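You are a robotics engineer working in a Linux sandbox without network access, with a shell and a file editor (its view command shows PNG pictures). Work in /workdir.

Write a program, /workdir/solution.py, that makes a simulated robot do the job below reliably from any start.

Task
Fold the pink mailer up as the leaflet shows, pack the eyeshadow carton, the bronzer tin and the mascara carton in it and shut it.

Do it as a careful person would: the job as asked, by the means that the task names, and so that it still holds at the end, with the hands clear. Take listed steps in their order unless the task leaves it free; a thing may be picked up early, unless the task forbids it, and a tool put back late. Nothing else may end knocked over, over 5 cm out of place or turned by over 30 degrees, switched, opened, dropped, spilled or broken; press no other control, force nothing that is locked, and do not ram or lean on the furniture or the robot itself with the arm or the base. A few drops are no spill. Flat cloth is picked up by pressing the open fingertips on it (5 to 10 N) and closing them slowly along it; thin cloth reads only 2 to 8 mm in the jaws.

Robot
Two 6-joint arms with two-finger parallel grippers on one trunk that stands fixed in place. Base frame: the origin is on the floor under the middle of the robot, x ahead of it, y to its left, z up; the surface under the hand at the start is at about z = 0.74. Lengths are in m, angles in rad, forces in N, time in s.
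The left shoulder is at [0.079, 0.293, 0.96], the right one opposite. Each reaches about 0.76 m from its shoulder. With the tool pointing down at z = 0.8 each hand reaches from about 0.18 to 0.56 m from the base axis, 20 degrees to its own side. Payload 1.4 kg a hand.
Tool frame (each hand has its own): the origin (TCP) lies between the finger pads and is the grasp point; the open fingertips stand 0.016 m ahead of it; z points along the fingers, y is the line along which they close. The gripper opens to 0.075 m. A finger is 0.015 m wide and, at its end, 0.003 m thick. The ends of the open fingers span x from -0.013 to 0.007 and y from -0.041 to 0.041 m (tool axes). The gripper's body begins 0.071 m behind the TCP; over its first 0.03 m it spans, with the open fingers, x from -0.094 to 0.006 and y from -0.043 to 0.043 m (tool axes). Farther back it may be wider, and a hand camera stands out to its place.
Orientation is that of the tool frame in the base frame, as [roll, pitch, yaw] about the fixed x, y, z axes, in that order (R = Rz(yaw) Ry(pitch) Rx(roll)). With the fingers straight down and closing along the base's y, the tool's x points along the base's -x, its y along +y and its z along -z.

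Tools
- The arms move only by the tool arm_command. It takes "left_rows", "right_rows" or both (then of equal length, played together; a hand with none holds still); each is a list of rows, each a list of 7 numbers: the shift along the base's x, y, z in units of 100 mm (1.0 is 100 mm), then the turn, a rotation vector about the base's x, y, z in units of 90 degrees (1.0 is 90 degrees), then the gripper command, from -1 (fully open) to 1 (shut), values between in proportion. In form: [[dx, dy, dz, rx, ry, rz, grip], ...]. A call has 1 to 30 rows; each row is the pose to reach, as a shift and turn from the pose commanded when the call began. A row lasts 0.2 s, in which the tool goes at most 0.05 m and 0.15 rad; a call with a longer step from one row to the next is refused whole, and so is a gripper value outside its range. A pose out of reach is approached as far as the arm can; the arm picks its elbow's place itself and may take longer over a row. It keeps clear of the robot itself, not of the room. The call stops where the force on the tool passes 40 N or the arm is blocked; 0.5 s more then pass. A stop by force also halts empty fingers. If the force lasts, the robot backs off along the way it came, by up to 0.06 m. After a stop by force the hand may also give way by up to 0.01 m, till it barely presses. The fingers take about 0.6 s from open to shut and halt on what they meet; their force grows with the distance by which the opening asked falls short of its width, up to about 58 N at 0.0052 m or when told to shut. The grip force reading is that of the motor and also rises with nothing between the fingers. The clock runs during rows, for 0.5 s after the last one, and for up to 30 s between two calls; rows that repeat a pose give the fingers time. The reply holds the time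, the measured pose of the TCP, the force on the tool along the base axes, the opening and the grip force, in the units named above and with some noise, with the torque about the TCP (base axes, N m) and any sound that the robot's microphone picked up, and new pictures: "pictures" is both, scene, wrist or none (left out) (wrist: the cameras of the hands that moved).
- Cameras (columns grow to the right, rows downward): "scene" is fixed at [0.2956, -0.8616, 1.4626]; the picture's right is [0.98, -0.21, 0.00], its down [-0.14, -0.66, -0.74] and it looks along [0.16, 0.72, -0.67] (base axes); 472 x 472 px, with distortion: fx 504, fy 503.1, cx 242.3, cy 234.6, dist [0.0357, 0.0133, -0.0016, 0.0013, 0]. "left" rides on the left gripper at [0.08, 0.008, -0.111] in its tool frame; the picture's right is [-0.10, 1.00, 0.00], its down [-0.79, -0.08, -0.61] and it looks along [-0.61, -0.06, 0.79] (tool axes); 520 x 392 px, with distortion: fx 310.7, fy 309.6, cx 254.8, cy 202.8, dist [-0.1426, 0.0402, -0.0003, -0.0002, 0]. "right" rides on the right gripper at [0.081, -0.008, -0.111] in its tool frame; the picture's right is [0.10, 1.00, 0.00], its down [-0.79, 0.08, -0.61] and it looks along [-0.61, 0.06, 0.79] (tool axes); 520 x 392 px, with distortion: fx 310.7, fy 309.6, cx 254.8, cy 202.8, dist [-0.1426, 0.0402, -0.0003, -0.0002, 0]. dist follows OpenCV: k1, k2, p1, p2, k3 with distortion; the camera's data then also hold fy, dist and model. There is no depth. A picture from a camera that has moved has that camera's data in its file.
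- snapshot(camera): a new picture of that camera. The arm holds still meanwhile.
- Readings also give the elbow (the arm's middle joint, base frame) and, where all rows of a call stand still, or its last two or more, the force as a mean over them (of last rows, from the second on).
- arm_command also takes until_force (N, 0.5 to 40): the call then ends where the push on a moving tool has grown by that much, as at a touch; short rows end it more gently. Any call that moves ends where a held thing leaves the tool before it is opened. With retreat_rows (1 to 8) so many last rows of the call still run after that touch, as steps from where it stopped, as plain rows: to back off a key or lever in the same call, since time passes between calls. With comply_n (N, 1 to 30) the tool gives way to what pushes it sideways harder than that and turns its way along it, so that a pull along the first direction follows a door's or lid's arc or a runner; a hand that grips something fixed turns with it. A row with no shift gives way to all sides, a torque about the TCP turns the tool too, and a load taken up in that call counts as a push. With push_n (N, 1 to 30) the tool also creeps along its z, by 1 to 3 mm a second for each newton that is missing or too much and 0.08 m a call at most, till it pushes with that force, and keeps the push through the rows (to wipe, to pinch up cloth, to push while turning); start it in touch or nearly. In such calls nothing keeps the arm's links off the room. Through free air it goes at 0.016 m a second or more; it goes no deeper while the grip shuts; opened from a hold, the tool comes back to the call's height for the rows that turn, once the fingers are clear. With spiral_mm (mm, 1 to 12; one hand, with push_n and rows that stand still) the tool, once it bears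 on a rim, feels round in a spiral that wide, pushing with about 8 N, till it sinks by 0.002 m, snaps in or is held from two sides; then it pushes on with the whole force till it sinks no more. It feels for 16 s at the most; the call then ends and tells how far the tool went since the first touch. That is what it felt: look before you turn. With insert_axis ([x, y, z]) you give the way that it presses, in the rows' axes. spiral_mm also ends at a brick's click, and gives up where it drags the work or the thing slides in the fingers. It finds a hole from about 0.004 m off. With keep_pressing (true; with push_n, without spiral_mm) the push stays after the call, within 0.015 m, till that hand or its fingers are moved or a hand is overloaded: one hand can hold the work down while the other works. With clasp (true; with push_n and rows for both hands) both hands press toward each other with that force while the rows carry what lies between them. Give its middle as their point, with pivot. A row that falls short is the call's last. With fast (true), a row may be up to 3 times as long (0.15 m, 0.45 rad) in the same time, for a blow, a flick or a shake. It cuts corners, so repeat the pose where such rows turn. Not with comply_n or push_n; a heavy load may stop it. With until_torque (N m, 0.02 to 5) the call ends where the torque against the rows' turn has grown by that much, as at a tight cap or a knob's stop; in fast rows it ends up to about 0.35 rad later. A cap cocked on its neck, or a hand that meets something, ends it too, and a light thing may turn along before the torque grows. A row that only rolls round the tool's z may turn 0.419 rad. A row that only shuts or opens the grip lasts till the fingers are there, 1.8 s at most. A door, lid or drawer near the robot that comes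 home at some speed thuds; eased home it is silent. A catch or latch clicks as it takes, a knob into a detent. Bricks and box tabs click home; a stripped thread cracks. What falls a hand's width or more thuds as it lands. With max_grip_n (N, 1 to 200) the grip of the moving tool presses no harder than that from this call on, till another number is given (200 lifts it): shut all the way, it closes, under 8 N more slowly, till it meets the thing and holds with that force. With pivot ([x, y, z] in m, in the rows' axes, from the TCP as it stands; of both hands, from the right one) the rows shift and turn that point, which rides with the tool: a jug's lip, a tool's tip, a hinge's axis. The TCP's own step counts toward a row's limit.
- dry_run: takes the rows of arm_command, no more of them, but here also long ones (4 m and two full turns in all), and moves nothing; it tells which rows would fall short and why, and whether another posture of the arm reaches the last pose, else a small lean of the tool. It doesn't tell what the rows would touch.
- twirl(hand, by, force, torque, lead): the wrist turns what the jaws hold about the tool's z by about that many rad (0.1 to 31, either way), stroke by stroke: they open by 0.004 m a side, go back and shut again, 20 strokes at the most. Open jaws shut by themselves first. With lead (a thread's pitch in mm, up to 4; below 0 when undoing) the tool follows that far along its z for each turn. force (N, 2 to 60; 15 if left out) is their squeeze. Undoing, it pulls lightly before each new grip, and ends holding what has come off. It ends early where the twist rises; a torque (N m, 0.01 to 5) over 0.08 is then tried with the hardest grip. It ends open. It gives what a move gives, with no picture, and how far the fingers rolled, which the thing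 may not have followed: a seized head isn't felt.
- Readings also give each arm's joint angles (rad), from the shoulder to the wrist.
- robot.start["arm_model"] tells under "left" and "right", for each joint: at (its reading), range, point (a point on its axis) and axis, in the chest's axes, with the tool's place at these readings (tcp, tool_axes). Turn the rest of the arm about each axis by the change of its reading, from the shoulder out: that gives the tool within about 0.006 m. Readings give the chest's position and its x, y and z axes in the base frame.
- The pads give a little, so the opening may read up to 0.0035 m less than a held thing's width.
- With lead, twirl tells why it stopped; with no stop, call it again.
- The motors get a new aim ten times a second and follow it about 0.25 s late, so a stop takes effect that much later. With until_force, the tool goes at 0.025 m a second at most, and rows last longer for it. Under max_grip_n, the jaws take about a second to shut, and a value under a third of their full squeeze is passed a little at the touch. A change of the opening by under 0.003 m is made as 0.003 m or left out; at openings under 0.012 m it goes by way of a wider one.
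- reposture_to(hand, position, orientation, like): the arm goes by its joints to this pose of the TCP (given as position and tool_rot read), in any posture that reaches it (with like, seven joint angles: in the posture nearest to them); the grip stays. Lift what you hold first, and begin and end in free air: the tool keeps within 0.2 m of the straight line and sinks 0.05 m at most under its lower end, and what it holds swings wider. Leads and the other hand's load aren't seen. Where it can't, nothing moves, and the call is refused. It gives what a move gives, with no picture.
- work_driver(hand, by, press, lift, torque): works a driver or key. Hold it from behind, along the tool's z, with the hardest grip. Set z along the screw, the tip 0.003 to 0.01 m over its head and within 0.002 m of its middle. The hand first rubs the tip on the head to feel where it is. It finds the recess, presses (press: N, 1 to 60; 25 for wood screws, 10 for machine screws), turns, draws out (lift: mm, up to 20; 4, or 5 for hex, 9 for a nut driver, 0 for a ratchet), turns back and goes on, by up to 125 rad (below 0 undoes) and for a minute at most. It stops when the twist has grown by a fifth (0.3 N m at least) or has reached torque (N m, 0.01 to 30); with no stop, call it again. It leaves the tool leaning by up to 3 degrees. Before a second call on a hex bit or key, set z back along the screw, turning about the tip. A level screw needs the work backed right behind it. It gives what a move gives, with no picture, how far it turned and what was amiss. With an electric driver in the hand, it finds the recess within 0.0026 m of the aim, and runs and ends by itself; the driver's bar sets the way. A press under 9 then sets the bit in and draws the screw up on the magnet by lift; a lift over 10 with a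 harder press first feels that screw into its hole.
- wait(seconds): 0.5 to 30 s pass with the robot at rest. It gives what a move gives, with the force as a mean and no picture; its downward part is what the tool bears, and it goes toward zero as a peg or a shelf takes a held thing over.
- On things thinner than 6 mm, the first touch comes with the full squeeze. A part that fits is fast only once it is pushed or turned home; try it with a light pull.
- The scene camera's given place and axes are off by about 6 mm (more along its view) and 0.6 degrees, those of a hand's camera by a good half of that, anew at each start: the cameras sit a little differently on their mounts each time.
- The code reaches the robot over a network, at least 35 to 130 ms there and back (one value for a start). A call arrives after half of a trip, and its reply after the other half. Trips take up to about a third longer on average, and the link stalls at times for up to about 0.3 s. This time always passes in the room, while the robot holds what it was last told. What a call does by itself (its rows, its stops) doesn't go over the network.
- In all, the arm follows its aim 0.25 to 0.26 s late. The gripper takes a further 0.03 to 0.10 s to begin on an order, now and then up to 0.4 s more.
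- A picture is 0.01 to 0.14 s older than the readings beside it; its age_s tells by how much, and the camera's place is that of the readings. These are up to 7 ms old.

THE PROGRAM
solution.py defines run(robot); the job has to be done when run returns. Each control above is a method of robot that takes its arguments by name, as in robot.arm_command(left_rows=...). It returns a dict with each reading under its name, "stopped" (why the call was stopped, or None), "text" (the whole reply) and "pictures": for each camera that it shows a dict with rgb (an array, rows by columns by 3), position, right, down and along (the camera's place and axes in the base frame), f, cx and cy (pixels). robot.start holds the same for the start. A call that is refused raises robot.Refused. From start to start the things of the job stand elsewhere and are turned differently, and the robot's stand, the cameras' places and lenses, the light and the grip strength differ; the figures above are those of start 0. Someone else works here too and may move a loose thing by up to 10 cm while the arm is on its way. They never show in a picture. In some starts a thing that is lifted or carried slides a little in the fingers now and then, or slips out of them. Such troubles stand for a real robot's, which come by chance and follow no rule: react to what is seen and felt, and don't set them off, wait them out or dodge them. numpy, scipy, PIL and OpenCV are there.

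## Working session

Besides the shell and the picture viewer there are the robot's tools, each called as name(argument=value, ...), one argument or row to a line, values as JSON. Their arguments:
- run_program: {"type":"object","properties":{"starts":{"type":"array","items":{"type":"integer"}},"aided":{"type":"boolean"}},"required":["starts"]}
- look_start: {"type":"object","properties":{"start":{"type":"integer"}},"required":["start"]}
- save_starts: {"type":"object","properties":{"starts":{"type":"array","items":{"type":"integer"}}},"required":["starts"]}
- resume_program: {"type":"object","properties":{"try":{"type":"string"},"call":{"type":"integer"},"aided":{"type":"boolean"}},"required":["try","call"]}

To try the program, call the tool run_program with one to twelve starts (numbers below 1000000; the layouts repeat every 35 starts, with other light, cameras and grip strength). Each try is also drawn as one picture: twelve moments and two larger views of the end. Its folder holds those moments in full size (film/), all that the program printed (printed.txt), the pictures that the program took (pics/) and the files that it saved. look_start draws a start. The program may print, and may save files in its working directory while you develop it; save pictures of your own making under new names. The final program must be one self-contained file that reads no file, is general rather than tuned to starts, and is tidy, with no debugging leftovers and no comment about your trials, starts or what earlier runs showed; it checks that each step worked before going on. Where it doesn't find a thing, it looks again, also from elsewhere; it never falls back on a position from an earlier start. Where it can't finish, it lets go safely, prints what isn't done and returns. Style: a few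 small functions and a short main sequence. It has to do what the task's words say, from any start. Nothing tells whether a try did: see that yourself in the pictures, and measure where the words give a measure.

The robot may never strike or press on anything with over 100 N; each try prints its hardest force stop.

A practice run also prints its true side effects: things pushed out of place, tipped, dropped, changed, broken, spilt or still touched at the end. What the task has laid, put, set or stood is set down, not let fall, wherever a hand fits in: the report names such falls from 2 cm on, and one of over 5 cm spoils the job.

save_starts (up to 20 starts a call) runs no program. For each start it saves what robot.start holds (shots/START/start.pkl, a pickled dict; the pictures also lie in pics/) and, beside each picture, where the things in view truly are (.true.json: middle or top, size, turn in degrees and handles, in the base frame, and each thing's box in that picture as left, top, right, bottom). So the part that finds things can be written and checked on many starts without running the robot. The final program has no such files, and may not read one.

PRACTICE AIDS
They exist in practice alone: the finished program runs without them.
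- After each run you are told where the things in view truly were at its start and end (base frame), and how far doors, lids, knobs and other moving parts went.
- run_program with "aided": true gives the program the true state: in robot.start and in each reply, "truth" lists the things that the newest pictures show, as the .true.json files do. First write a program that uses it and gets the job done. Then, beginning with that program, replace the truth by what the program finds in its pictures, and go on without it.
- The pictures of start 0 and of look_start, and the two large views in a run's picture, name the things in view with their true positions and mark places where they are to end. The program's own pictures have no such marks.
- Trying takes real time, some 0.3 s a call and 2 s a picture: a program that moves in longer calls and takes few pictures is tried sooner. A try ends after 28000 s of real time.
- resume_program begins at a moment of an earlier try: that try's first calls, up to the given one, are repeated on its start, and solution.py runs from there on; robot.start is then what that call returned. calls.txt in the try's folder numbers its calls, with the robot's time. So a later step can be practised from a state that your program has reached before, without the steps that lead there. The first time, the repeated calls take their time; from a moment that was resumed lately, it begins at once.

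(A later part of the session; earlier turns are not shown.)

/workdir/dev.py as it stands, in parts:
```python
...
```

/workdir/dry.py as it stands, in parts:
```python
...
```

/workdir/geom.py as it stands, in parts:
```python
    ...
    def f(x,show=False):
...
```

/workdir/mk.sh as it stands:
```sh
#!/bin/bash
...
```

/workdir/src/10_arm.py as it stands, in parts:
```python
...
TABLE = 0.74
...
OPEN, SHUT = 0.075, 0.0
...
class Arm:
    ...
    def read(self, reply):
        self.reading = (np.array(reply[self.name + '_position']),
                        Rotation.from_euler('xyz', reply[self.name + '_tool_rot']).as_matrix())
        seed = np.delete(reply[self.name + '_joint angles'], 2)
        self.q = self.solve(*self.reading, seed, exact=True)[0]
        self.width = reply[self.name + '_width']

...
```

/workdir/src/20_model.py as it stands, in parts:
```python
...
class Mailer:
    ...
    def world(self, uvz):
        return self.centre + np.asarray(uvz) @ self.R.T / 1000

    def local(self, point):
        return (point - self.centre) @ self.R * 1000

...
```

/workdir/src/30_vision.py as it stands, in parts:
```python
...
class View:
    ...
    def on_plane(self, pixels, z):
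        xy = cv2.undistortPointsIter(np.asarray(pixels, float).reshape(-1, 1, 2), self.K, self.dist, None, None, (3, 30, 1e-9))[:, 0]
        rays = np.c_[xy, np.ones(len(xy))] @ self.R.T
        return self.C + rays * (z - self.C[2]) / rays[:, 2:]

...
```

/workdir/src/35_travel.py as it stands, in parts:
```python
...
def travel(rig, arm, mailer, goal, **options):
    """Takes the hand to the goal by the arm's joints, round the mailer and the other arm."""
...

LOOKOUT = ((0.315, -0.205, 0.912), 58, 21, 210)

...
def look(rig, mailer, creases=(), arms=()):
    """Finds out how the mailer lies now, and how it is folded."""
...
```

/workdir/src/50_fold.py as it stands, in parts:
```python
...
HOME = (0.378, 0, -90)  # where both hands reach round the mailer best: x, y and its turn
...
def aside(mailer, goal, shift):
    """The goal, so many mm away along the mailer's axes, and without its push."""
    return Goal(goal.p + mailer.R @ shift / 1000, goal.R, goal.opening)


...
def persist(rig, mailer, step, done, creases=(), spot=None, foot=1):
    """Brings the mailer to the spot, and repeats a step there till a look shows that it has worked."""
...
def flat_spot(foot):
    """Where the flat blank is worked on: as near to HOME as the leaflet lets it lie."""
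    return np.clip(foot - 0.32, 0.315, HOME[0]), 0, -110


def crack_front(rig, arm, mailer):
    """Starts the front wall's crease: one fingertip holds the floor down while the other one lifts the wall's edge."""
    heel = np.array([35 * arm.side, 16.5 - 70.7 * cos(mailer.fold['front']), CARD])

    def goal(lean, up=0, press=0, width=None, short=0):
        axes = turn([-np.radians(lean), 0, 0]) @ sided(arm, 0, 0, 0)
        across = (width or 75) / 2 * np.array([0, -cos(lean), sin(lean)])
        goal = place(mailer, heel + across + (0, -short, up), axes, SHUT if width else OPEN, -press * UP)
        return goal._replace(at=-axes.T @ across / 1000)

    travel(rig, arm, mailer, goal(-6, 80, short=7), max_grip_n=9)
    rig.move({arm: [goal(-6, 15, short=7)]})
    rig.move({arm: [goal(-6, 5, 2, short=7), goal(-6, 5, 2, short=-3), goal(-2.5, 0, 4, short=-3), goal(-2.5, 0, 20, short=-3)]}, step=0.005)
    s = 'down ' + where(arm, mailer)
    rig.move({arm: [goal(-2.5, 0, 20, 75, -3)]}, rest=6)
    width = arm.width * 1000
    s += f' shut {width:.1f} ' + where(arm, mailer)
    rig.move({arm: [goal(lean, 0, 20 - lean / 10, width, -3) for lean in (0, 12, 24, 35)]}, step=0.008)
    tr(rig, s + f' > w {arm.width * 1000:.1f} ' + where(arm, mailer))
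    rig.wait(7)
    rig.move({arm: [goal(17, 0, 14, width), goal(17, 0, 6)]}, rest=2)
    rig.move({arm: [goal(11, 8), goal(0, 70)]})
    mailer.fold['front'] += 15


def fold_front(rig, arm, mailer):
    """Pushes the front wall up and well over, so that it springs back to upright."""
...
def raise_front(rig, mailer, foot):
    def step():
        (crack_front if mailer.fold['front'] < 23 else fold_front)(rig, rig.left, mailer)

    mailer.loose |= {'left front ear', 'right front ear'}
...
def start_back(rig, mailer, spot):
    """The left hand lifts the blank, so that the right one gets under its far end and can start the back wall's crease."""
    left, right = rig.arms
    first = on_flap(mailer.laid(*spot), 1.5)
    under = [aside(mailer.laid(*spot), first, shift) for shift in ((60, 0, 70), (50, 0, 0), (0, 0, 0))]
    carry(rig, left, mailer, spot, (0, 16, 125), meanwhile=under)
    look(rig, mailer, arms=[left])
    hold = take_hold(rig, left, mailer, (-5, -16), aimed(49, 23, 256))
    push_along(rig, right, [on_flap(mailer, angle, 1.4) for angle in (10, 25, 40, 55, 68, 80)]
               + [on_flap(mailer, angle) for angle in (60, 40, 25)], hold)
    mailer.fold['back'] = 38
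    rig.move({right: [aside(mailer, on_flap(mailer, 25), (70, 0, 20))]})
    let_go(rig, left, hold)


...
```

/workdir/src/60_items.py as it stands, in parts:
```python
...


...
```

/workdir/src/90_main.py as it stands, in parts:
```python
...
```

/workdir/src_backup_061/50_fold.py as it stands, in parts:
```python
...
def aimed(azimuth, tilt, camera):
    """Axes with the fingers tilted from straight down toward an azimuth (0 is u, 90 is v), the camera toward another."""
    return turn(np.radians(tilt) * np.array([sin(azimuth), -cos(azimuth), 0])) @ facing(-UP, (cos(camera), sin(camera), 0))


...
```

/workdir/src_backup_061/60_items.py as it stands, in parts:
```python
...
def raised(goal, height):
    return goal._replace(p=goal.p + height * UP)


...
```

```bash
    rig.move({right: [on_wall(140, 9), on_wall(148, 15)]}, step=0.005)
    tr(rig, 'pressed ' + where(right, mailer))
    rig.wait(10)
    path = [on_wall(135, 2)] + [on_wall(angle) for angle in (120, 105, 90, 78)]
    rig.move({right: path + [place(mailer, (175, 78, 60), aimed(195, 60, 285))]})
    mailer.fold.update({'back': 88, 'left back ear': -12, 'right back ear': -12})
    let_go(rig, left, hold)


def raise_back(rig, mailer, foot):
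    def step():
        if mailer.fold['back'] < 25:
            start_back(rig, mailer, spot)
        else:
            fold_back(rig, mailer)

    spot = flat_spot(foot)
    mailer.loose |= {'back', 'lid', 'left back ear', 'right back ear'}
    persist(rig, mailer, step, lambda: mailer.fold['back'] > 70, ['back'], spot)
EOF
python3 - <<'EOF'
s=open('/workdir/src/55_sides.py').read()
a=s.index("# as the inner wall rolls over"); b=s.index("def pinch_flat")
roll=s[a:b]
open('/workdir/src/55_sides.py','w').write('''

# ------------------------------------------------------------------------------ the ears and the side walls

# how the fingers are aimed while an ear stands at an angle
EAR_AIMS = {'back': ((0, 180, 61, 278), (45, 190, 59, 281), (95, 150, 53, 239), (142, 106, 44, 250)),
            'front': ((10, 95, 35, 195), (45, 145, 45, 225), (95, 158, 51, 232), (142, 170, 55, 242))}


def hold_side(rig, arm, mailer):
    """The other hand holds the flat side wall down."""
    return take_hold(rig, rig.other(arm), mailer, (-212 * arm.side, -3), sided(arm, 0, 8, 180), 0.048)


def fold_ear(rig, arm, mailer, wall):
    name = f'{arm.name} {wall} ear'

    def goal(angle, force=0, gap=0):
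        spot = 135 * arm.side, np.interp(angle, (0, 60), (65, 71)) * (1 if wall == 'back' else -1)
        return behind(mailer, {name: angle}, name, spot, sided(arm, *between(angle, EAR_AIMS[wall])), force, gap)

    hold = hold_side(rig, arm, mailer)
    first = goal(min(mailer.fold[name], 60), 0, 16)
    travel(rig, arm, mailer, aside(mailer, first, (45 * arm.side, 0, 40) if wall == 'back' else (10 * arm.side, -25, 80)), max_grip_n=30)
    push_along(rig, arm, [first] + [goal(angle, 1.6) for angle in np.linspace(mailer.fold[name], 150, 9)], hold)
    tr(rig, name + ' ' + where(arm, mailer))
    rig.wait(8)
    path = [goal(angle) for angle in (125, 105, 85, 70)]
    push_along(rig, arm, path + [aside(mailer, path[-1], (60 * arm.side, 0, 60))], hold)
    mailer.fold.update({name: 90, wall: min(mailer.fold[wall], 76)})
    let_go(rig, rig.other(arm), hold)


def set_upright(rig, arm, mailer):
    """Pushes the back wall in again, which leans out after its ears have been pressed against it."""
    def goal(angle, force=0, gap=0):
        return behind(mailer, {'back': angle}, 'flap', (62 * arm.side, 254), sided(arm, 178, 59, 268), force, gap)

    hold = hold_side(rig, arm, mailer)
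    first = goal(mailer.fold['back'] - 4, 0, 16)
    clear = aside(mailer, first, (90 * arm.side, 0, 30))
    travel(rig, arm, mailer, clear, max_grip_n=30)
    push_along(rig, arm, [first, goal(85, 0.2), goal(90.5, 0.5)], hold, rest=3)
    push_along(rig, arm, [goal(84), goal(80, 0, 12), clear], hold)
    mailer.fold['back'] = 88
    let_go(rig, rig.other(arm), hold)


def turn_ears_in(rig, mailer):
    for arm in (rig.right, rig.left):
        for wall in ('back', 'front'):
            name = f'{arm.name} {wall} ear'
            persist(rig, mailer, lambda: fold_ear(rig, arm, mailer, wall), lambda: mailer.fold[name] > 78, [wall, name], HOME)
    persist(rig, mailer, lambda: set_upright(rig, rig.left, mailer), lambda: mailer.fold['back'] > 82, ['back'], HOME)


def under_side(arm, mailer, angle, force=0, u=217):
    axes = leaned(sided(arm, 180, 59, 270), np.interp(angle, (10, 70), (0, 28)))
    return behind(mailer, {arm.name + ' outer wall': angle}, arm.name + ' outer wall', (u * arm.side, 0), axes, force)


def hold_floor(rig, arm, mailer):
    """The other hand holds the floor down, out of this one's way."""
    return take_hold(rig, rig.other(arm), mailer, (-56 * arm.side, -19), sided(arm, 11, 15, 188))


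def start_side(rig, arm, mailer):
    """Bends a side wall up from the table, while the other hand first lifts the mailer and then holds it down."""
    holder, s, target = rig.other(arm), arm.side, mailer.laid(*WIDE)
    under = [aside(target, under_side(arm, target, 4), (s * u, 0, z)) for u, z in ((60, 60), (55, 0), (0, 0))]
    carry(rig, holder, mailer, WIDE, (0, 0, 38), 25 * s, 18, under)
    look(rig, mailer, arms=[holder])
    hold = hold_floor(rig, arm, mailer)
    path = [under_side(arm, mailer, angle, 1) for angle in (10, 25, 45)] + [under_side(arm, mailer, angle) for angle in (30, 12)]
    push_along(rig, arm, path + [aside(mailer, path[-1], (50 * s, 0, 10))], hold)
    mailer.fold[arm.name + ' outer wall'] = 20
    let_go(rig, holder, hold)


def raise_sides(rig, mailer):
    for arm in (rig.right, rig.left):
        name = arm.name + ' outer wall'
        mailer.loose.add(name)
        persist(rig, mailer, lambda: start_side(rig, arm, mailer), lambda: mailer.fold[name] > 10, [name])


'''+roll+'''def pinch_flat(rig, arm, pinch):
    """Shuts the fingers on the double wall no harder than it takes to bring its halves together. Returns that force."""
    for grip in (9, 11, 14, 18, 24, 32, 45):
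        rig.move({arm: [pinch._replace(opening=SHUT)]}, rest=7, max_grip_n=grip)
        if arm.width < 0.0097:
            break
    return grip


def press_home(rig, arm, mailer):
    """Presses the flat double wall's top down with the palm till its tabs click into the floor."""
    clicks, pinch = rig.clicks, astride(arm, mailer, 85, 17, 103, 17, 16, 35)
    press = aside(mailer, pinch, (0, 0, -7))._replace(push=-31 * UP, at=np.array([0, 0, -0.084]))
    for attempt in range(6):
        grip = pinch_flat(rig, arm, pinch)
        s = f'G{grip} ' + tab(rig, arm)
        if grip <= 14 + 3 * attempt:
            with contextlib.suppress(Stopped):
                rig.move({arm: [press._replace(opening=SHUT)]}, rest=10)
                s += ' | ' + tab(rig, arm)
                rig.move({arm: [press]}, rest=4)
        tr(rig, s + f' | {tab(rig, arm)} {rig.reply["stopped"]} ' + where(arm, mailer))
        rig.move({arm: [aside(mailer, pinch, (-3 * arm.side, 0, 3))]}, rest=1)
        if rig.clicks > clicks:
            return
    raise Trouble(f'the tabs of the {arm.name} wall do not lock')


def lock_side(rig, arm, mailer, creases):
    """Stands the outer wall up, rolls the inner one over the ears and locks it."""
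    hold = hold_floor(rig, arm, mailer)
    first = under_side(arm, mailer, max(4, mailer.fold[creases[0]] - 8))
    travel(rig, arm, mailer, aside(mailer, first, (55 * arm.side, 0, 25)))
    path = [aside(mailer, first, (45 * arm.side, 0, 0)), first] + [under_side(arm, mailer, angle, 1) for angle in (30, 50, 70, 82)]
    push_along(rig, arm, path + [under_side(arm, mailer, 89, 1.3, 184)], hold)
    rig.move({arm: [astride(arm, mailer, *ROLL[0])]}, rest=3, max_grip_n=15)
    rig.move({arm: [astride(arm, mailer, *knot) for knot in ROLL[1:]]}, step=0.008)
    tr(rig, f'rolled w{arm.width * 1000:.1f} ' + where(arm, mailer))
    mailer.fold.update(dict.fromkeys(creases + [arm.name + ' front ear', arm.name + ' back ear'], 90))
    press_home(rig, arm, mailer)
    rig.move({arm: [astride(arm, mailer, 76, 24, 112, 24, 12, 35), astride(arm, mailer, 76, 100, 112, 100, -30, 28)]})
    let_go(rig, rig.other(arm), hold)


def lock_sides(rig, mailer):
    for arm in rig.arms:
        creases = [f'{arm.name} {name}' for name in ('outer wall', 'wall top', 'inner wall')]
        persist(rig, mailer, lambda: lock_side(rig, arm, mailer, creases), lambda: mailer.fold[creases[0]] > 82, creases[:1], WIDE)
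        mailer.fold.update({name: 90 for name in NAMES if name.startswith(arm.name) and 'wing' not in name})
        mailer.loose = {name for name in mailer.loose if not name.startswith(arm.name)}
''')
EOF
cat > src/60_items.py <<'EOF'


# ------------------------------------------------------------------------------ the cosmetics

def teal(view):
    return (view.of_table(view.red) - view.red) / 0.7


def orange(view):
    return np.minimum(view.red - view.of_table(view.red), view.yellow - view.of_table(view.yellow) + 0.15) / 0.45


def black(view):
    warmth = view.red + view.yellow
    return (np.log(view.of_table(view.light) / view.light) + np.clip(view.of_table(warmth) - warmth, 0, 0.3)) / 1.4


class Item:
    """A thing to pack: its size in m, its colour, and its place in the mailer with the fingers' tilt toward the back wall."""

    def __init__(self, name, size, colour, berth, tilt):
        self.name, self.size, self.colour, self.berth, self.tilt = name, np.array(size), colour, berth, tilt
        self.round = size[0] == size[1]
        rim = np.array([(cos(angle), sin(angle), 0) for angle in range(0, 360, 15)])
        rim /= 1 if self.round else np.abs(rim).max(1)[:, None]
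        self.shape = np.vstack([rim / 2, rim / 2 + UP]) * size
        self.pose = None  # x, y and the turn of its long side

    def outline(self, pose):
        return self.shape @ yawed(pose[2]).T + (*pose[:2], TABLE)


def cosmetics():
    return [Item('mascara carton', (0.125, 0.02, 0.019), black, (0, 37), 21),
            Item('eyeshadow carton', (0.078, 0.052, 0.016), teal, (32, -9), -4),
            Item('bronzer tin', (0.054, 0.054, 0.016), orange, (-46, -9), -4)]


def patches(view, item):
    """The outlines of the compact patches of the item's colour."""
    likeness = item.colour(view)
    for level in (0.3, 0.42, 0.55, 0.7, 0.85):
        mask = cv2.morphologyEx((likeness > level).astype(np.uint8), cv2.MORPH_CLOSE, np.ones((3, 3), np.uint8))
        for contour in cv2.findContours(mask, cv2.RETR_EXTERNAL, cv2.CHAIN_APPROX_SIMPLE)[0]:
            area = cv2.contourArea(contour)
            if area > max(150, 0.75 * cv2.contourArea(cv2.convexHull(contour))) and view.shows(contour[:, 0]).all():
                yield contour[:, 0]


def sight(view, item):
    """The pose at which the item's silhouette matches a patch in the view, or None."""
    ways = np.array([(cos(angle), sin(angle)) for angle in range(0, 360, 15)]).T
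    best = (0.0022, None)
    for patch in patches(view, item):
        flat = view.on_plane(patch, TABLE + item.size[2] / 2)
        middle, sides, angle = cv2.minAreaRect(flat[:, :2].astype(np.float32))
        if not 0.8 < max(sides) / item.size[0] < 1.7:
            continue
        scale, extent = np.linalg.norm(flat[0] - view.C) / view.f[0], (patch @ ways).max(0) + 0.5

        def misfit(x):
            return np.r_[(view.project(item.outline(x[:3])) @ ways).max(0) + x[3] - extent, 2.5 * x[3]]

        for yaw in (angle, angle + 90):
            found = least_squares(misfit, (*middle, yaw, 0), x_scale=(0.001, 0.001, 1, 1), max_nfev=15)
            best = min(best, (scale * np.sqrt(np.mean(found.fun ** 2)), found.x[:3]), key=lambda each: each[0])
    log_sight(view, item, best)
    return best[1]


# from where an open hand looks for things, as written for the right arm
SEARCH = [((0.33, -0.36, 0.93), 0, 5, 180), ((0.46, -0.33, 0.91), 0, 5, 180), ((0.30, -0.27, 0.93), 180, 10, 150),
          ((0.36, -0.42, 0.90), 0, 0, 130), ((0.30, -0.08, 0.95), 0, 0, 215), ((0.50, -0.22, 0.90), 30, 15, 200)]


def find_items(rig, mailer, items):
    """Looks over both sides of the table till the items are found. Returns points of what else lies there."""
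    cloth = []
    for item in items:
        item.pose = None
    for pose in SEARCH:
        for arm in rig.arms:
            if any(item.pose is None for item in items):
                park(rig, mailer, rig.other(arm))
                travel(rig, arm, mailer, mirrored(arm, *pose), rest=1)
                view = rig.view(arm)
                cloth.append(GRID[from_above(view, view.red - view.yellow > 0.75, TABLE + 0.01) > 0.9])
                for item in items:
                    item.pose = sight(view, item) if item.pose is None else item.pose
    for item in items:
        if item.pose is None:
            raise Trouble(f'the {item.name} is not found')
    return np.vstack(cloth)


def holding(pose, opening):
    """The goal of fingertips that hold an item on the table, with the camera toward the item's turn."""
    ahead = np.array([cos(pose[2]), sin(pose[2]), 0])
    return Goal((*pose[:2], TABLE + 0.004) - 0.002 * ahead, leaned(facing(-UP, ahead), 18), opening)


def grasp_of(arm, item):
    x, y = arm.points[0, :2] - item.pose[:2]
    yaw = np.degrees(np.arctan2(y, x)) + 15 * arm.side
    yaw += 0 if item.round else wrapped(item.pose[2] - yaw, 180)
    return holding((*item.pose[:2], yaw), min(OPEN, item.size[1] + 0.04))


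def pick(rig, mailer, item):
    """Looks at the item closely, feels for the table beside it and lifts it a little. Returns the arm that holds it."""
    arm = rig.left if item.pose[1] > 0 else rig.right
    park(rig, mailer, rig.other(arm))
    for _ in range(3):
        travel(rig, arm, mailer, raised(grasp_of(arm, item), 0.1)._replace(opening=OPEN), rest=1)
        before, item.pose = item.pose, sight(rig.view(arm), item)
        if item.pose is None:
            raise Trouble(f'the {item.name} is no longer there')
        if np.linalg.norm(item.pose[:2] - before[:2]) < 0.02:
            break
    grasp = grasp_of(arm, item)
    rig.move({arm: [raised(grasp, 0.035), grasp, raised(grasp, -0.004)._replace(push=-4 * UP)]}, step=0.012, rest=1)
    height = arm.pose()[0][2] - TABLE
    if height > 0.011:
        raise Trouble(f'a finger has landed on the {item.name}')
    grasp = raised(grasp, height)
    rig.move({arm: [grasp]})
    rig.move({arm: [grasp._replace(opening=SHUT)]}, rest=10, max_grip_n=9)
    rig.move({arm: [raised(grasp, 0.025)._replace(opening=SHUT)]}, rest=1)
    tr(rig, f'picked {item.name} w{arm.width * 1000:.1f} h{height * 1000:.1f}')
    if abs(arm.width - item.size[1]) > 0.006:
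        raise Trouble(f'the {item.name} is not in the fingers')
    arm.load = item.size[0] / 2
    return arm


def set_down(rig, arm, item, goal):
    """Lowers the held item till it rests, and takes the hand straight up."""
    rig.move({arm: [raised(goal, 0.02)]})
    rig.move({arm: [raised(goal, -0.002)._replace(push=-3 * UP)]}, step=0.006, rest=1)
    if abs(arm.width - item.size[1]) > 0.006:
        raise Trouble(f'the {item.name} has slipped out')
    loose = raised(goal, arm.pose()[0][2] - goal.p[2])._replace(opening=arm.width + 0.007)
    tr(rig, f'set {item.name} w{arm.width * 1000:.1f} e{((arm.pose()[0] - goal.p) * 1000).round()}')
    rig.move({arm: [loose._replace(opening=SHUT), loose]}, rest=3)
    arm.load = 0
    rig.move({arm: [raised(loose, 0.025), raised(loose, 0.1)]}, step=0.012)


def gap_to(points, item, pose):
    return points.query(item.outline(pose)[:, :2])[0].min()


def shift_item(rig, mailer, item, needed, others):
    """Moves an item to the nearest bit of table that is neither needed nor taken."""
    x, y = item.pose[:2]
    others = cKDTree(others)
    spots = [(a, b * np.sign(y), 180) for a in np.arange(0.34, 0.53, 0.01) for b in np.arange(0.3, 0.52, 0.01)]
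    spot = min(spots, key=lambda pose: np.hypot(pose[0] - x, pose[1] - y) + 20 * max(0.032 - gap_to(needed, item, pose), 0)
               + 10 * max(0.04 - gap_to(others, item, pose), 0))
    set_down(rig, pick(rig, mailer, item), item, holding(spot, SHUT))


def make_room(rig, mailer, items, foot):
    """Moves aside those items that would be in the way of the blank or of the hands."""
    lanes = GRID[(np.abs(GRID[..., 0] - 0.42) < 0.07) & (np.abs(GRID[..., 1]) < 0.315)]
    sweep = drag_way(mailer, flat_spot(foot), foot) + [mailer.laid(*HOME), mailer.laid(*WIDE)]
    needed = cKDTree(np.vstack([lanes] + [each.surface()[::3, :2] for each in sweep]))
    for _ in range(8):
        cloth = find_items(rig, mailer, items)
        item = min(items, key=lambda item: gap_to(needed, item, item.pose))
        tr(rig, 'items ' + ' '.join(str((i.pose * (1000, 1000, 1)).round()) for i in items))
        if gap_to(needed, item, item.pose) > 0.016:
            return look(rig, mailer)
        try:
            shift_item(rig, mailer, item, needed, np.vstack([cloth] + [i.outline(i.pose)[:, :2] for i in items if i is not item]))
        except Trouble as trouble:
            tr(rig, f'TROUBLE {trouble}')
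            withdraw(rig)
    raise Trouble(f'the {item.name} stays in the way')


def is_packed(rig, mailer, item):
    """Looks into the mailer from above."""
    for arm in (rig.right, rig.left) if item.berth[0] >= 0 else rig.arms:
        park(rig, mailer, rig.other(arm))
        travel(rig, arm, mailer, place(mailer, (-25 * arm.side, -25, 150), sided(arm, 0, 12, -15), OPEN), rest=1)
        view = rig.view(arm)
        found = [mailer.local(view.on_plane(patch, TABLE + item.size[2]).mean(0)) for patch in patches(view, item)]
        log_sight(view, item, (0, None))
        tr(rig, f'inside {item.name} {np.round(found).tolist()}')
        if any(abs(u) < 75 and abs(v) < 50 for u, v, _ in found):
            return True
    return False


def put_in(rig, mailer, item):
    find_items(rig, mailer, [item])
    arm = pick(rig, mailer, item)
    goal = holding((*mailer.world((*item.berth, 0))[:2], mailer.yaw + 90 - 90 * arm.side), SHUT)
    goal = raised(goal, CARD / 1000 + item.size[1] / 2 * abs(sin(item.tilt)))._replace(R=turn(mailer.R[:, 0] * np.radians(item.tilt)) @ goal.R)
    rig.move({arm: [raised(Goal(*arm.pose()), 0.04)]})
    travel(rig, arm, mailer, raised(goal, 0.115))
    set_down(rig, arm, item, goal)
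    item.packed = is_packed(rig, mailer, item)


def pack(rig, mailer, item):
    item.packed = False
    persist(rig, mailer, lambda: put_in(rig, mailer, item), lambda: item.packed, spot=HOME)
EOF
cat > src/70_lid.py <<'EOF'


# ------------------------------------------------------------------------------ the lid

def hold_box(rig, arm, mailer):
    """The other hand pinches the front wall and presses the box down by it."""
    holder = rig.other(arm)
    loose = place(mailer, (39 * holder.side, -56.5, 36), leaned(sided(holder, 0, 0, 0), 38), 0.03)
    travel(rig, holder, mailer, raised(loose, 0.07), max_grip_n=30)
    rig.move({holder: [loose]})
    rig.move({holder: [loose._replace(opening=SHUT)]}, rest=5)
    hold = loose._replace(opening=SHUT, push=-12 * UP)
    rig.move({holder: [hold]})
    return hold


def leave_box(rig, holder, hold):
    loose = Goal(hold.p, hold.R, 0.03)
    rig.move({holder: [loose._replace(opening=SHUT), loose]}, rest=2)
    rig.move({holder: [loose._replace(p=loose.p - 0.03 * loose.R[:, 2] + 0.03 * UP)]})


WING_AIMS = ((0, 180, 59, 273), (45, 185, 59, 278), (95, 165, 58, 255), (150, 139, 70, 236))


def fold_wing(rig, arm, mailer):
    name = arm.name + ' wing'

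    def goal(angle, force=0, gap=0):
        give = {name: angle, 'lid': mailer.fold['lid'] + 2 * force * cos(angle)}
        return behind(mailer, give, name, (131 * arm.side, 174), sided(arm, *between(angle, WING_AIMS)), force, gap)

    hold = hold_box(rig, arm, mailer)
    first = goal(min(mailer.fold[name], 60), 0, 16)
    travel(rig, arm, mailer, aside(mailer, first, (45 * arm.side, 0, 20)), max_grip_n=30)
    push_along(rig, arm, [first] + [goal(angle, 2.4) for angle in np.linspace(mailer.fold[name], 152, 9)], hold)
    tr(rig, name + ' ' + where(arm, mailer))
    rig.wait(8)
    path = [goal(angle) for angle in (125, 105, 85, 70)]
    push_along(rig, arm, path + [aside(mailer, path[-1], (60 * arm.side, 0, 20))], hold)
    mailer.fold[name] = 90
    leave_box(rig, rig.other(arm), hold)


def fold_flap(rig, arm, mailer):
    """Takes the tuck flap by its corner and bends it forward, while the lid leans back a little."""
    def goal(lid, flap, opening=SHUT, back=0):
        R, t = (each[NAMES.index('flap')] for each in mailer.folded({'lid': lid, 'flap': flap}).frames())
        axes = facing(R @ (-arm.side * sin(48), -cos(48), 0), R @ (arm.side * cos(48), -sin(48), 0))
        return Goal(t + R @ (25 * arm.side, 273, 0) / 1000 - back * axes[:, 2], axes, opening)

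    hold = hold_box(rig, arm, mailer)
    lid, flap = mailer.fold['lid'], mailer.fold['flap']
    travel(rig, arm, mailer, goal(lid, flap, 0.05, 0.07), max_grip_n=25)
    rig.move({arm: [goal(lid, flap, 0.05)]})
    rig.move({arm: [goal(lid, flap)]}, rest=5)
    rig.move({arm: [goal(min(78 - angle, -angle / 8), angle) for angle in np.linspace(flap, 104, 5)[1:]]})
    tr(rig, f'flap bent {arm.width * 1000:.1f} ' + where(arm, mailer))
    rig.wait(8)
    rig.move({arm: [goal(-12, 80), goal(-4, 60)]})
    rig.move({arm: [goal(-4, 60, 0.03)]}, rest=2)
    rig.move({arm: [goal(-4, 60, 0.03, 0.06)]})
    mailer.fold.update(lid=-4, flap=57)
    leave_box(rig, rig.other(arm), hold)


def fold_lid_edges(rig, mailer):
    for arm in rig.arms:
        name = arm.name + ' wing'
        persist(rig, mailer, lambda: fold_wing(rig, arm, mailer), lambda: mailer.fold[name] > 83, [name], HOME)
    persist(rig, mailer, lambda: fold_flap(rig, rig.right, mailer), lambda: mailer.fold['flap'] > 45, ['lid', 'flap'], HOME)


# as the lid comes down: its angle, the flap's, the fingers' tilt toward the back, and the rear fingertip's gap to the lid
TUCK = ((0, 56, 8, 16), (8, 80, 5, 12), (16, 102, 2, 5), (27, 116, 2, 0), (40, 120, 10, 0), (52, 120, 22, 0), (65, 118, 33, 0))
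# and from there on: the lid's angle, the fingers' tilt, their opening and the force
DOWN = ((69, 20, 0.05, 4), (72, 0, 0.06, 5), (80, -3, 0.065, 7), (90, -3, 0.065, 12))


def tilted(arm, mailer, tilt):
    """The line from the front fingertip to the rear one, and the hand's axes."""
    across = mailer.R @ (0, cos(tilt), sin(tilt))
    return across, leaned(facing(np.cross(across, mailer.R[:, 0]), arm.side * mailer.R[:, 0]), 25)


def over_corner(arm, mailer, lid, flap, tilt, gap):
    """The goal of two fingertips that straddle the corner between lid and flap."""
    bent, (across, axes) = mailer.folded({'lid': lid, 'flap': flap}), tilted(arm, mailer, tilt)
    front, normal = bent.on('flap', (-35 * arm.side, 277, -2)), bent.frames()[0][NAMES.index('lid'), :, 2]
    opening = (bent.on('lid', (0, 237, -2 - gap)) - front) @ normal / (across @ normal)
    return Goal(front + across * opening / 2, axes, opening, -3 * UP)


def on_lid(arm, mailer, lid, tilt, opening, force):
    across, axes = tilted(arm, mailer, tilt)
    rear = mailer.folded({'lid': lid}).on('lid', (-35 * arm.side, 205, -2))
    return Goal(rear - across * opening / 2, axes, opening, -force * UP)


def shut_lid(rig, arm, mailer):
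    """Pinches the flap in and brings the lid down with it, while the other hand backs the box."""
    other, lid = rig.other(arm), mailer.fold['lid']
    stop = place(mailer, (62 * other.side, 62, 22), sided(other, 199, 59, 288))
    away = [aside(mailer, stop, (0, 9, 0)), aside(mailer, stop, (45 * other.side, 22, 12))]
    travel(rig, other, mailer, away[1])
    rig.move({other: [away[0], stop]})
    path = [over_corner(arm, mailer, max(angle, lid + 2 * k), *rest) for k, (angle, *rest) in enumerate(TUCK) if lid < 55]
    path += [on_lid(arm, mailer, *knot) for knot in DOWN]
    travel(rig, arm, mailer, aside(mailer, path[0], (0, 0, 25)), max_grip_n=30)
    rig.move({arm: path}, step=0.008)
    tr(rig, 'lid down ' + where(arm, mailer))
    rig.wait(10)
    rig.move({arm: [aside(mailer, path[-1], (0, 0, height)) for height in (2, 70)]})
    mailer.fold.update(lid=90, flap=90)
    rig.move({other: away})


def shut(rig, mailer):
    persist(rig, mailer, lambda: shut_lid(rig, rig.right, mailer), lambda: mailer.fold['lid'] > 86, ['lid'], HOME)
EOF
cat > src/90_main.py <<'EOF'


# ------------------------------------------------------------------------------ the job

def steps(rig, mailer, items, foot):
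    return [('making room for the blank', lambda: make_room(rig, mailer, items, foot)),
            ('the front wall', lambda: raise_front(rig, mailer, foot)),
            ('the back wall', lambda: raise_back(rig, mailer, foot)),
            ('the ears', lambda: turn_ears_in(rig, mailer)),
            ('the outer side walls', lambda: raise_sides(rig, mailer)),
            ('the inner side walls', lambda: lock_sides(rig, mailer)),
            *((f'packing the {item.name}', lambda item=item: pack(rig, mailer, item)) for item in items),
            ("the lid's wings and flap", lambda: fold_lid_edges(rig, mailer)),
            ('shutting the lid', lambda: shut(rig, mailer))]


def run(robot):
    rig, todo = Rig(robot), [('the whole job', None)]
    try:
        mailer, foot = calibrate(rig)
        todo = steps(rig, mailer, cosmetics(), foot)
        while todo:
            todo[0][1]()
            todo.pop(0)
        print('The mailer is folded, packed and shut.')
    except Trouble as trouble:
        withdraw(rig)
        print(f'Stopped, as {trouble}. Not done: ' + ', '.join(name for name, _ in todo) + '.')
EOF
python3 - <<'EOF'
s=open('/workdir/dev.py').read()
a=s.index("def save("); b=s.index("def short(")
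s=s[:a]+'''DEV = dict(frame=None)
def save(rig, mailer, tag, **extra):
    state = dict(n=rig.robot.n, arms={a.name: dict(vars(a)) for a in rig.arms}, mailer=dict(vars(mailer)), extra=extra, truth=rig.robot.truth, reply=dict(rig.reply, pictures={}), dev=DEV)
    pickle.dump(state, open(f'{tag}.ckpt', 'wb')); print(f'[{tag} call {rig.robot.n} t={rig.reply["time"]:.0f}]')
def restore(state, robot=None):
    rig = Rig.__new__(Rig); rig.robot = robot
    for n in ('left', 'right'):
        a = Arm.__new__(Arm); vars(a).update(state['arms'][n]); setattr(rig, n, a)
        a.load=getattr(a,'load',0)
    rig.arms = (rig.left, rig.right); rig.reply = state['reply']; rig.clicks = 0; DEV.update(state.get('dev', {}))
    m = Mailer(0, 0, 0); vars(m).update(state['mailer'])
    return rig, m
def load(robot, path):
    state = pickle.load(open('/workdir/runs/' + path + '.ckpt', 'rb'))
    c = Counter(robot, state['n']); c.truth = {**state['truth'], **c.truth}
    rig, m = restore(state, c); rig.extra = state['extra']
    d = np.abs(np.array(robot.start['right_position']) - state['reply']['right_position']).max() if 'right_position' in robot.start else -1
    if d > 5e-4: print('RESUME MISMATCH', d)
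    return rig, m
'''+s[b:]
a=s.index("def tr("); b=s.index("def where(")
s=s[:a]+'''LOGF = open('log.txt', 'w') if __name__ != 'solution' and 'Fake' not in globals() and not os.getcwd().startswith('/workdir/tmp') and os.getcwd() != '/workdir' else open(os.devnull, 'w')
def say(*a):
    print(*a, file=LOGF, flush=True)
def changes(rig):
    T = rig.robot.truth; m = T.get('pink mailer'); out = []
    now = {'': (m['centre'][0] * 1000, m['centre'][1] * 1000, m['centre'][2] * 1000 - 741, m['yaw'], m['tilt'])} if m else {}
    now.update({short(n): (t['now'],) for n, t in sorted(T.items()) if 'now' in t})
    now.update({n[:4]: (*np.multiply(t['centre'], 1000) - (0, 0, 740), t['yaw'], t['tilt']) for n, t in T.items() if 'carton' in n or 'tin' in n})
    for k, v in now.items():
        if np.abs(np.subtract(v, SHOWN.get(k, 0))).max() > 1.6: SHOWN[k] = v; out.append((k + '=' if k else '@') + ','.join(f'{x:.0f}' for x in v))
    return ' '.join(out)
def tr(rig, tag=''):
    say(f'{rig.robot.n}', tag, changes(rig))
    if tag.startswith('TROUBLE'): print(rig.robot.n, tag[:110])
'''+s[b:]
a=s.index("LOG = []"); b=s.index("class Fake")
s=s[:a]+'''def slim(v): return dict(rgb=cv2.imencode('.png', v.rgb)[1], C=v.C.copy(), R=v.R.copy(), f=v.f, middle=v.middle, dist=v.dist, pivot=v.pivot.copy(), joints=getattr(v, 'joints', None))
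def log_look(rig, m, views, creases):
    pickle.dump(dict(views=[slim(v) for v in views], mailer=copy.deepcopy(vars(m)), creases=list(creases), truth=copy.deepcopy(rig.robot.truth), n=rig.robot.n, frame=DEV['frame']), open(f'look{rig.robot.n:04d}.pkl', 'wb'))
def log_sight(view, item, best):
    DEV['k'] = DEV.get('k', 0) + 1
    pickle.dump(dict(views=[slim(view)], item=item.name, best=best), open(f'sight{DEV["k"]:03d}.pkl', 'wb'))
def log_survey(rig, m, sightings):
    t = rig.robot.truth.get('pink mailer')
    if t: DEV['frame'] = (np.array(t['centre'][:2]) - m.centre[:2], t['yaw'] - m.yaw); say('frame', DEV['frame'])
    pickle.dump(dict(views=[slim(s['view']) for s in sightings], mailer=vars(m)), open('survey.pkl', 'wb'))
def errors_of(m, T, n, frame):
    t = T.get('pink mailer'); out = []
    if t and frame: out = ['err %.0f,%.0f,%.1f' % (*(m.centre[:2] + frame[0] - t['centre'][:2]) * 1000, wrapped(m.yaw - t['yaw']))]
    for name in NAMES[1:]:
        t = T.get(tname(name))
        if t and n - t['n'] < 3 and abs(m.fold[name] - t['now']) > 3.5: out.append(f"{short(tname(name))}:{m.fold[name]:.0f}/{t['now']:.0f}")
    return ' '.join(out)
def report(rig, m):
    tr(rig, '== %.0f,%.0f,%.0f ' % (*m.centre[:2] * 1000, m.yaw) + (errors_of(m, rig.robot.truth, rig.robot.n, DEV['frame']) if DEV['frame'] else ' '.join(f'{short(k)}={m.fold[k]:.0f}' for k in sorted(m.loose))) + ' |')
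def go(robot, resume=None, last=99):
    "the job from a checkpoint on, with a checkpoint after each step"
    if resume:
        rig, m = load(robot, resume); k, foot = rig.extra['k'], rig.extra['foot']
    else:
        rig = Rig(Counter(robot)); m, foot = calibrate(rig); k = 0; say('foot', foot); save(rig, m, 's0', k=0, foot=foot)
    for i, (name, step) in enumerate(steps(rig, m, cosmetics(), foot)):
        if k <= i <= last:
            say('#', name)
            try: step()
            except Trouble as t: print('FAILED', name, t); say('FAILED', t); withdraw(rig); return
            save(rig, m, f's{i + 1}', k=i + 1, foot=foot)
    print('DONE')
'''+s[b:]
a=s.index("def cheat("); b=s.index("def force(")
s=s[:a]+s[b:]
a=s.index("def true_items"); b=s.index("def tab(")
s=s[:a]+s[b:]
s=s.replace("T=rig.robot.truth; a,b,c=[T[arm.name+' '+k]['now']","T=rig.robot.truth; a,b,c=[T.get(arm.name+' '+k,dict(now=0))['now']")
s=s.replace("if e > .004 or an > 1.5: print(","if e > .004 or an > 1.5: (print if isinstance(DEV.get('fake'), int) else say)(")
open('/workdir/dev.py','w').write(s)
open('/workdir/mk.sh','w').write('#!/bin/bash\ncd /workdir; cat src/[1-9]*.py dev.py ${1:-exp.py} > solution.py; python3 -c "import solution"\n')
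s=open('/workdir/off.py').read().replace('[1-8]','[1-9]')
a=s.index("def loadview")
s=s[:a]+'''def unslim(d):
    v=View(dict(rgb=cv2.imdecode(d['rgb'],1),position=d['C'],right=d['R'][:,0],down=d['R'][:,1],along=d['R'][:,2],f=d['f'][0],fy=d['f'][1],cx=d['middle'][0],cy=d['middle'][1],dist=d['dist']))
    v.pivot,v.joints=d['pivot'],d['joints']; return v
def loadlook(path):
    e=pickle.load(open(path,'rb')); m=Mailer(0,0,0); vars(m).update(e.get('mailer',{})); return [unslim(d) for d in e['views']],m,e
'''
open('/workdir/off.py','w').write(s)
s=open('/workdir/geom.py').read().replace('g.behind','g.at'); open('/workdir/geom.py','w').write(s)
EOF
cat > exp.py <<'EOF'
def run(robot):
    go(robot)
EOF
cat > dry.py <<'EOF'
# runs steps against the ideal robot, with clearance warnings: python3 dry.py foot first last
import sys,os
exec(open('/workdir/geom.py').read()); os.chdir('/workdir/tmp'); DEV['fake']=1
def tr(rig,s=''):
    if s.startswith('TROUBLE'): print(s); raise SystemExit
def track(*a): pass
def report(*a): pass
def log_look(*a): pass
def log_sight(*a): pass
_behind=behind; FOLDS={}
def behind(m,folds,*a,**k):
    g=_behind(m,folds,*a,**k); FOLDS[tuple(g.p[:2].round(5))]=folds; return g
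_move=Rig.move
def move(self,paths,*aa,**kw):
    import inspect; fr=inspect.stack()[1]; worst={}; N=copy.deepcopy(M)
    if fr.function=='push_along': fr=inspect.stack()[2]
    for k in range(max(map(len,paths.values()))):
        items=[]
        for a in self.arms:
            b=copy.copy(a); g=Goal(*paths[a][min(k,len(paths[a])-1)]) if a in paths else Goal(*a.pose(a.aim),a.opening,a.push); items.append((b,g,a.aim))
        for b,g,q in items:
            if b.name in [a.name for a in paths]: N.fold.update(FOLDS.get(tuple(g.p[:2].round(5)),{}))
        for key,v in clearances(N,items)[0].items(): worst[key]=min(worst.get(key,1e3),v)
    s=brief({k:v for k,v in worst.items() if ALL or any(w in k for w in ('plat','lim','hands','link','table'))},LIM)
    if s: print(f'{fr.function}:{fr.lineno}',s)
    return _move(self,paths,*aa,**kw)
_fw=free_way
def free_way(arm,end,room,**k):
    import inspect; t=time.time(); w=_fw(arm,end,room,**k); fr=inspect.stack()[2]; t=time.time()-t
    if t>1 or room(end).min()<0: print(f'travel {fr.function}:{fr.lineno} {t:.1f}s end room {room(end).min()*1000:.0f} ball {room(end).argmin()}')
    return w
press_home=lambda *a: None
POS={'mascara carton':(.4,-.37,float(os.environ.get('YAW',0))),'eyeshadow carton':(.34,.40,float(os.environ.get('YAW',0))),'bronzer tin':(.6,.35,0)}
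def sight(view,item): RIG.robot.grip=item.size[1]; return np.array(POS[item.name])
def is_packed(rig,m,item,f=is_packed): f(rig,m,item); rig.robot.grip=0; return True
Rig.move=move; LIM=int(os.environ.get("LIM",3)); ALL=int(os.environ.get("ALL",0))
foot,first,last=float(sys.argv[1]),int(sys.argv[2]),int(sys.argv[3])
RIG.robot=Fake(RIG); M=Mailer(*[float(x) for x in os.environ.get('AT','.38,0,-90').split(',')])
E=[n for n in NAMES if 'ear' in n]; S=[n for n in NAMES if 'wall' in n]
for k,f in ((2,dict(front=86)),(3,dict(back=88)),(4,dict.fromkeys(E,90)),(5,{'left outer wall':20,'right outer wall':20}),(6,dict.fromkeys(S,90)),(10,{'left wing':90,'right wing':90,'flap':56})):
    if first>=k: M.fold.update(f)
park(RIG,M)
for i,(name,step) in enumerate(steps(RIG,M,cosmetics(),foot)):
    if first<=i<=last: print('#',name); step()
print('dry ok',RIG.robot.n,'calls',RIG.robot.t,'s')
EOF
./mk.sh; (AT=.3,-.03,-59 python3 dry.py .63 1 2 > tmp/d1.txt 2>&1 &) ; AT=.478,-.037,-151 python3 dry.py .85 1 10; echo; cat tmp/d1.txt
```

```text
SURVEY = [LOOKOUT, ((0.38, -0.10, 0.96), 0, 0, 202), ((0.40, -0.12, 0.90), 90, 6, 253),
          ((0.40, -0.14, 0.85), 90, 39, 270), ((0.36, -0.16, 0.84), 79, 52, 176), ((0.36, 0.00, 0.87), 0, 0, 145),
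          ((0.44, 0.02, 0.85), 22, 28, 177), ((0.48, -0.06, 0.87), 72, 18, 298), ((0.34, -0.06, 0.86), 90, 22, 288),
          ((0.46, -0.08, 0.84), 66, 51, 272), ((0.32, -0.18, 0.87), 0, 0, 231), LOOKOUT]



# the front wall
crack_front:145 l:lim=-30
TROUBLE a pose is out of the left arm's reach
```

```bash
cd /workdir; python3 - <<'EOF'
s=open('src/50_fold.py').read()
s=s.replace("""        (crack_front if mailer.fold['front'] < 23 else fold_front)(rig, rig.left, mailer)
""","""        if mailer.fold['front'] < 23:
            crack_front(rig, rig.right, mailer)
        else:
            fold_front(rig, rig.left, mailer)
""")
open('src/50_fold.py','w').write(s)
EOF
./mk.sh; (AT=.3,-.03,-59 python3 dry.py .63 1 2 > tmp/d1.txt 2>&1 &) ; AT=.478,-.037,-151 python3 dry.py .85 1 10; echo; sleep 5; cat tmp/d1.txt
```

```text
# the front wall
# the back wall
# the ears
# the outer side walls
carry:80 hands=3
carry:80 hands=-5
carry:81 hands=-5
carry:85 hands=-9
# the inner side walls
lock_side:133 hands=-2
lock_side:133 hands=0
# packing the mascara carton
carry:92 hands=-1
travel put_in:202 0.1s end room -37 ball 26
TROUBLE a pose is out of the right arm's reach

# the front wall
travel crack_front:138 0.0s end room -2 ball 5
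crack_front:139 r:plat=-15
crack_front:140 r:plat=-15
crack_front:142 r:plat=-10
crack_front:145 r:plat=-11
crack_front:149 r:plat=0
crack_front:139 r:plat=-15
crack_front:140 r:plat=-15
crack_front:142 r:plat=-8
crack_front:145 r:plat=-8
crack_front:149 r:plat=3
fold_front:165 l:plat=-15
fold_front:171 l:plat=2
# the back wall
take_hold:40 l:plat=-1
start_back:200 l:plat=-1
start_back:203 l:plat=-1
dry ok 65 calls 171.3 s
```

```bash
cd /workdir; python3 - <<'EOF'
def sub(path, pairs):
    s=open(path).read()
    for a,b in pairs:
        assert a in s,(path,a)
        s=s.replace(a,b)
    open(path,'w').write(s)
sub('src/50_fold.py',[("np.clip(foot - 0.32, 0.315, HOME[0]), 0, -110","np.clip(foot - 0.312, 0.325, 0.37), 0, -117"),("heel = np.array([35 * arm.side,","heel = np.array([-35 * arm.side,"),
("aimed(49, 23, 256)","aimed(49, 23, 246)")])
sub('src/35_travel.py',[("((0.315, -0.205, 0.912), 58, 21, 210)","((0.31, -0.235, 0.915), 60, 22, 212)")])
s=open('src/60_items.py').read()
a=s.index("def is_packed"); b=s.index("def put_in")
s=s[:a]+'''def is_packed(rig, arm, mailer, item):
    """Looks into the mailer from above."""
    over = holding((*mailer.world((item.berth[0] - 25 * arm.side, -16, 0))[:2], mailer.yaw + 90 - 90 * arm.side), OPEN)
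    rig.move({arm: [raised(over, 0.11)._replace(opening=arm.opening), raised(over, 0.11)]}, rest=2)
    view = rig.view(arm)
    found = [mailer.local(view.on_plane(patch, TABLE + item.size[2]).mean(0)) for patch in patches(view, item)]
    log_sight(view, item, (0, None))
    tr(rig, f'inside {item.name} {np.round(found).tolist()}')
    return any(abs(u) < 75 and abs(v) < 50 for u, v, _ in found)


'''+s[b:]
s=s.replace("is_packed(rig, mailer, item)\n","is_packed(rig, arm, mailer, item)\n")
s=s.replace("    travel(rig, arm, mailer, raised(goal, 0.115))\n","    travel(rig, arm, mailer, aside(mailer, goal, (0, -25 - item.berth[1], 125)))\n    rig.move({arm: [raised(goal, 0.085)]})\n")
open('src/60_items.py','w').write(s)
sub('dry.py',[("def is_packed(rig,m,item,f=is_packed): f(rig,m,item)","def is_packed(rig,arm,m,item,f=is_packed): f(rig,arm,m,item)")])
EOF
./mk.sh; (AT=.3,-.03,-59 python3 dry.py .63 1 2 > tmp/d1.txt 2>&1 &) ; AT=.478,-.037,-151 python3 dry.py .85 1 10; echo; sleep 5; cat tmp/d1.txt
```

```text
# the front wall
travel crack_front:138 0.0s end room -32 ball 34
crack_front:139 hands=-18
crack_front:140 hands=-13
crack_front:142 hands=-3
crack_front:145 hands=-3
crack_front:149 hands=-31
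travel crack_front:138 0.0s end room -31 ball 34
crack_front:139 hands=-16
crack_front:140 hands=-11
crack_front:142 hands=-3
crack_front:145 hands=-2
crack_front:149 hands=-30
# the back wall
# the ears
# the outer side walls
# the inner side walls
lock_side:133 hands=-2
lock_side:133 hands=0
# packing the mascara carton
# packing the eyeshadow carton
set_down:138 l:linkcard=-7
set_down:139 l:linkcard=-8
set_down:144 l:linkcard=-8
set_down:146 l:linkcard=-7
# packing the bronzer tin
set_down:138 l:linkcard=-11
set_down:139 l:linkcard=-11
set_down:144 l:linkcard=-11
set_down:146 l:linkcard=-10
# the lid's wings and flap
# shutting the lid
dry ok 266 calls 672.2 s

# the front wall
travel crack_front:138 0.0s end room -14 ball 34
crack_front:139 hands=-14
crack_front:140 hands=-14
crack_front:142 hands=-9
crack_front:145 hands=-5
crack_front:149 hands=-20
travel crack_front:138 0.0s end room -15 ball 34
crack_front:139 hands=-14
crack_front:140 hands=-14
crack_front:142 hands=-8
crack_front:145 hands=-3
crack_front:149 hands=-20
fold_front:165 l:plat=0
# the back wall
dry ok 65 calls 172.90000000000003 s
```

```bash
cd /workdir; sed -i 's/heel = np.array(\[-35 \* arm.side,/heel = np.array([22 * arm.side,/' src/50_fold.py; sed -i 's/(32, -9), -4)/(32, -9), -2)/; s/(-46, -9), -4)/(-46, -9), -2)/' src/60_items.py; ./mk.sh;  (AT=.3,-.03,-59 python3 dry.py .63 1 1 > tmp/d1.txt 2>&1 &) ; AT=.478,-.037,-151 python3 dry.py .85 1 1; echo; sleep 2; cat tmp/d1.txt
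```

```text
# the front wall
dry ok 33 calls 86.9 s

# the front wall
crack_front:139 r:plat=-10
crack_front:140 r:plat=-10
crack_front:142 r:plat=-3
crack_front:145 r:plat=2
crack_front:139 r:plat=-7
crack_front:140 r:plat=-8
crack_front:142 r:plat=-1
fold_front:165 l:plat=0
dry ok 37 calls 95.5 s
```

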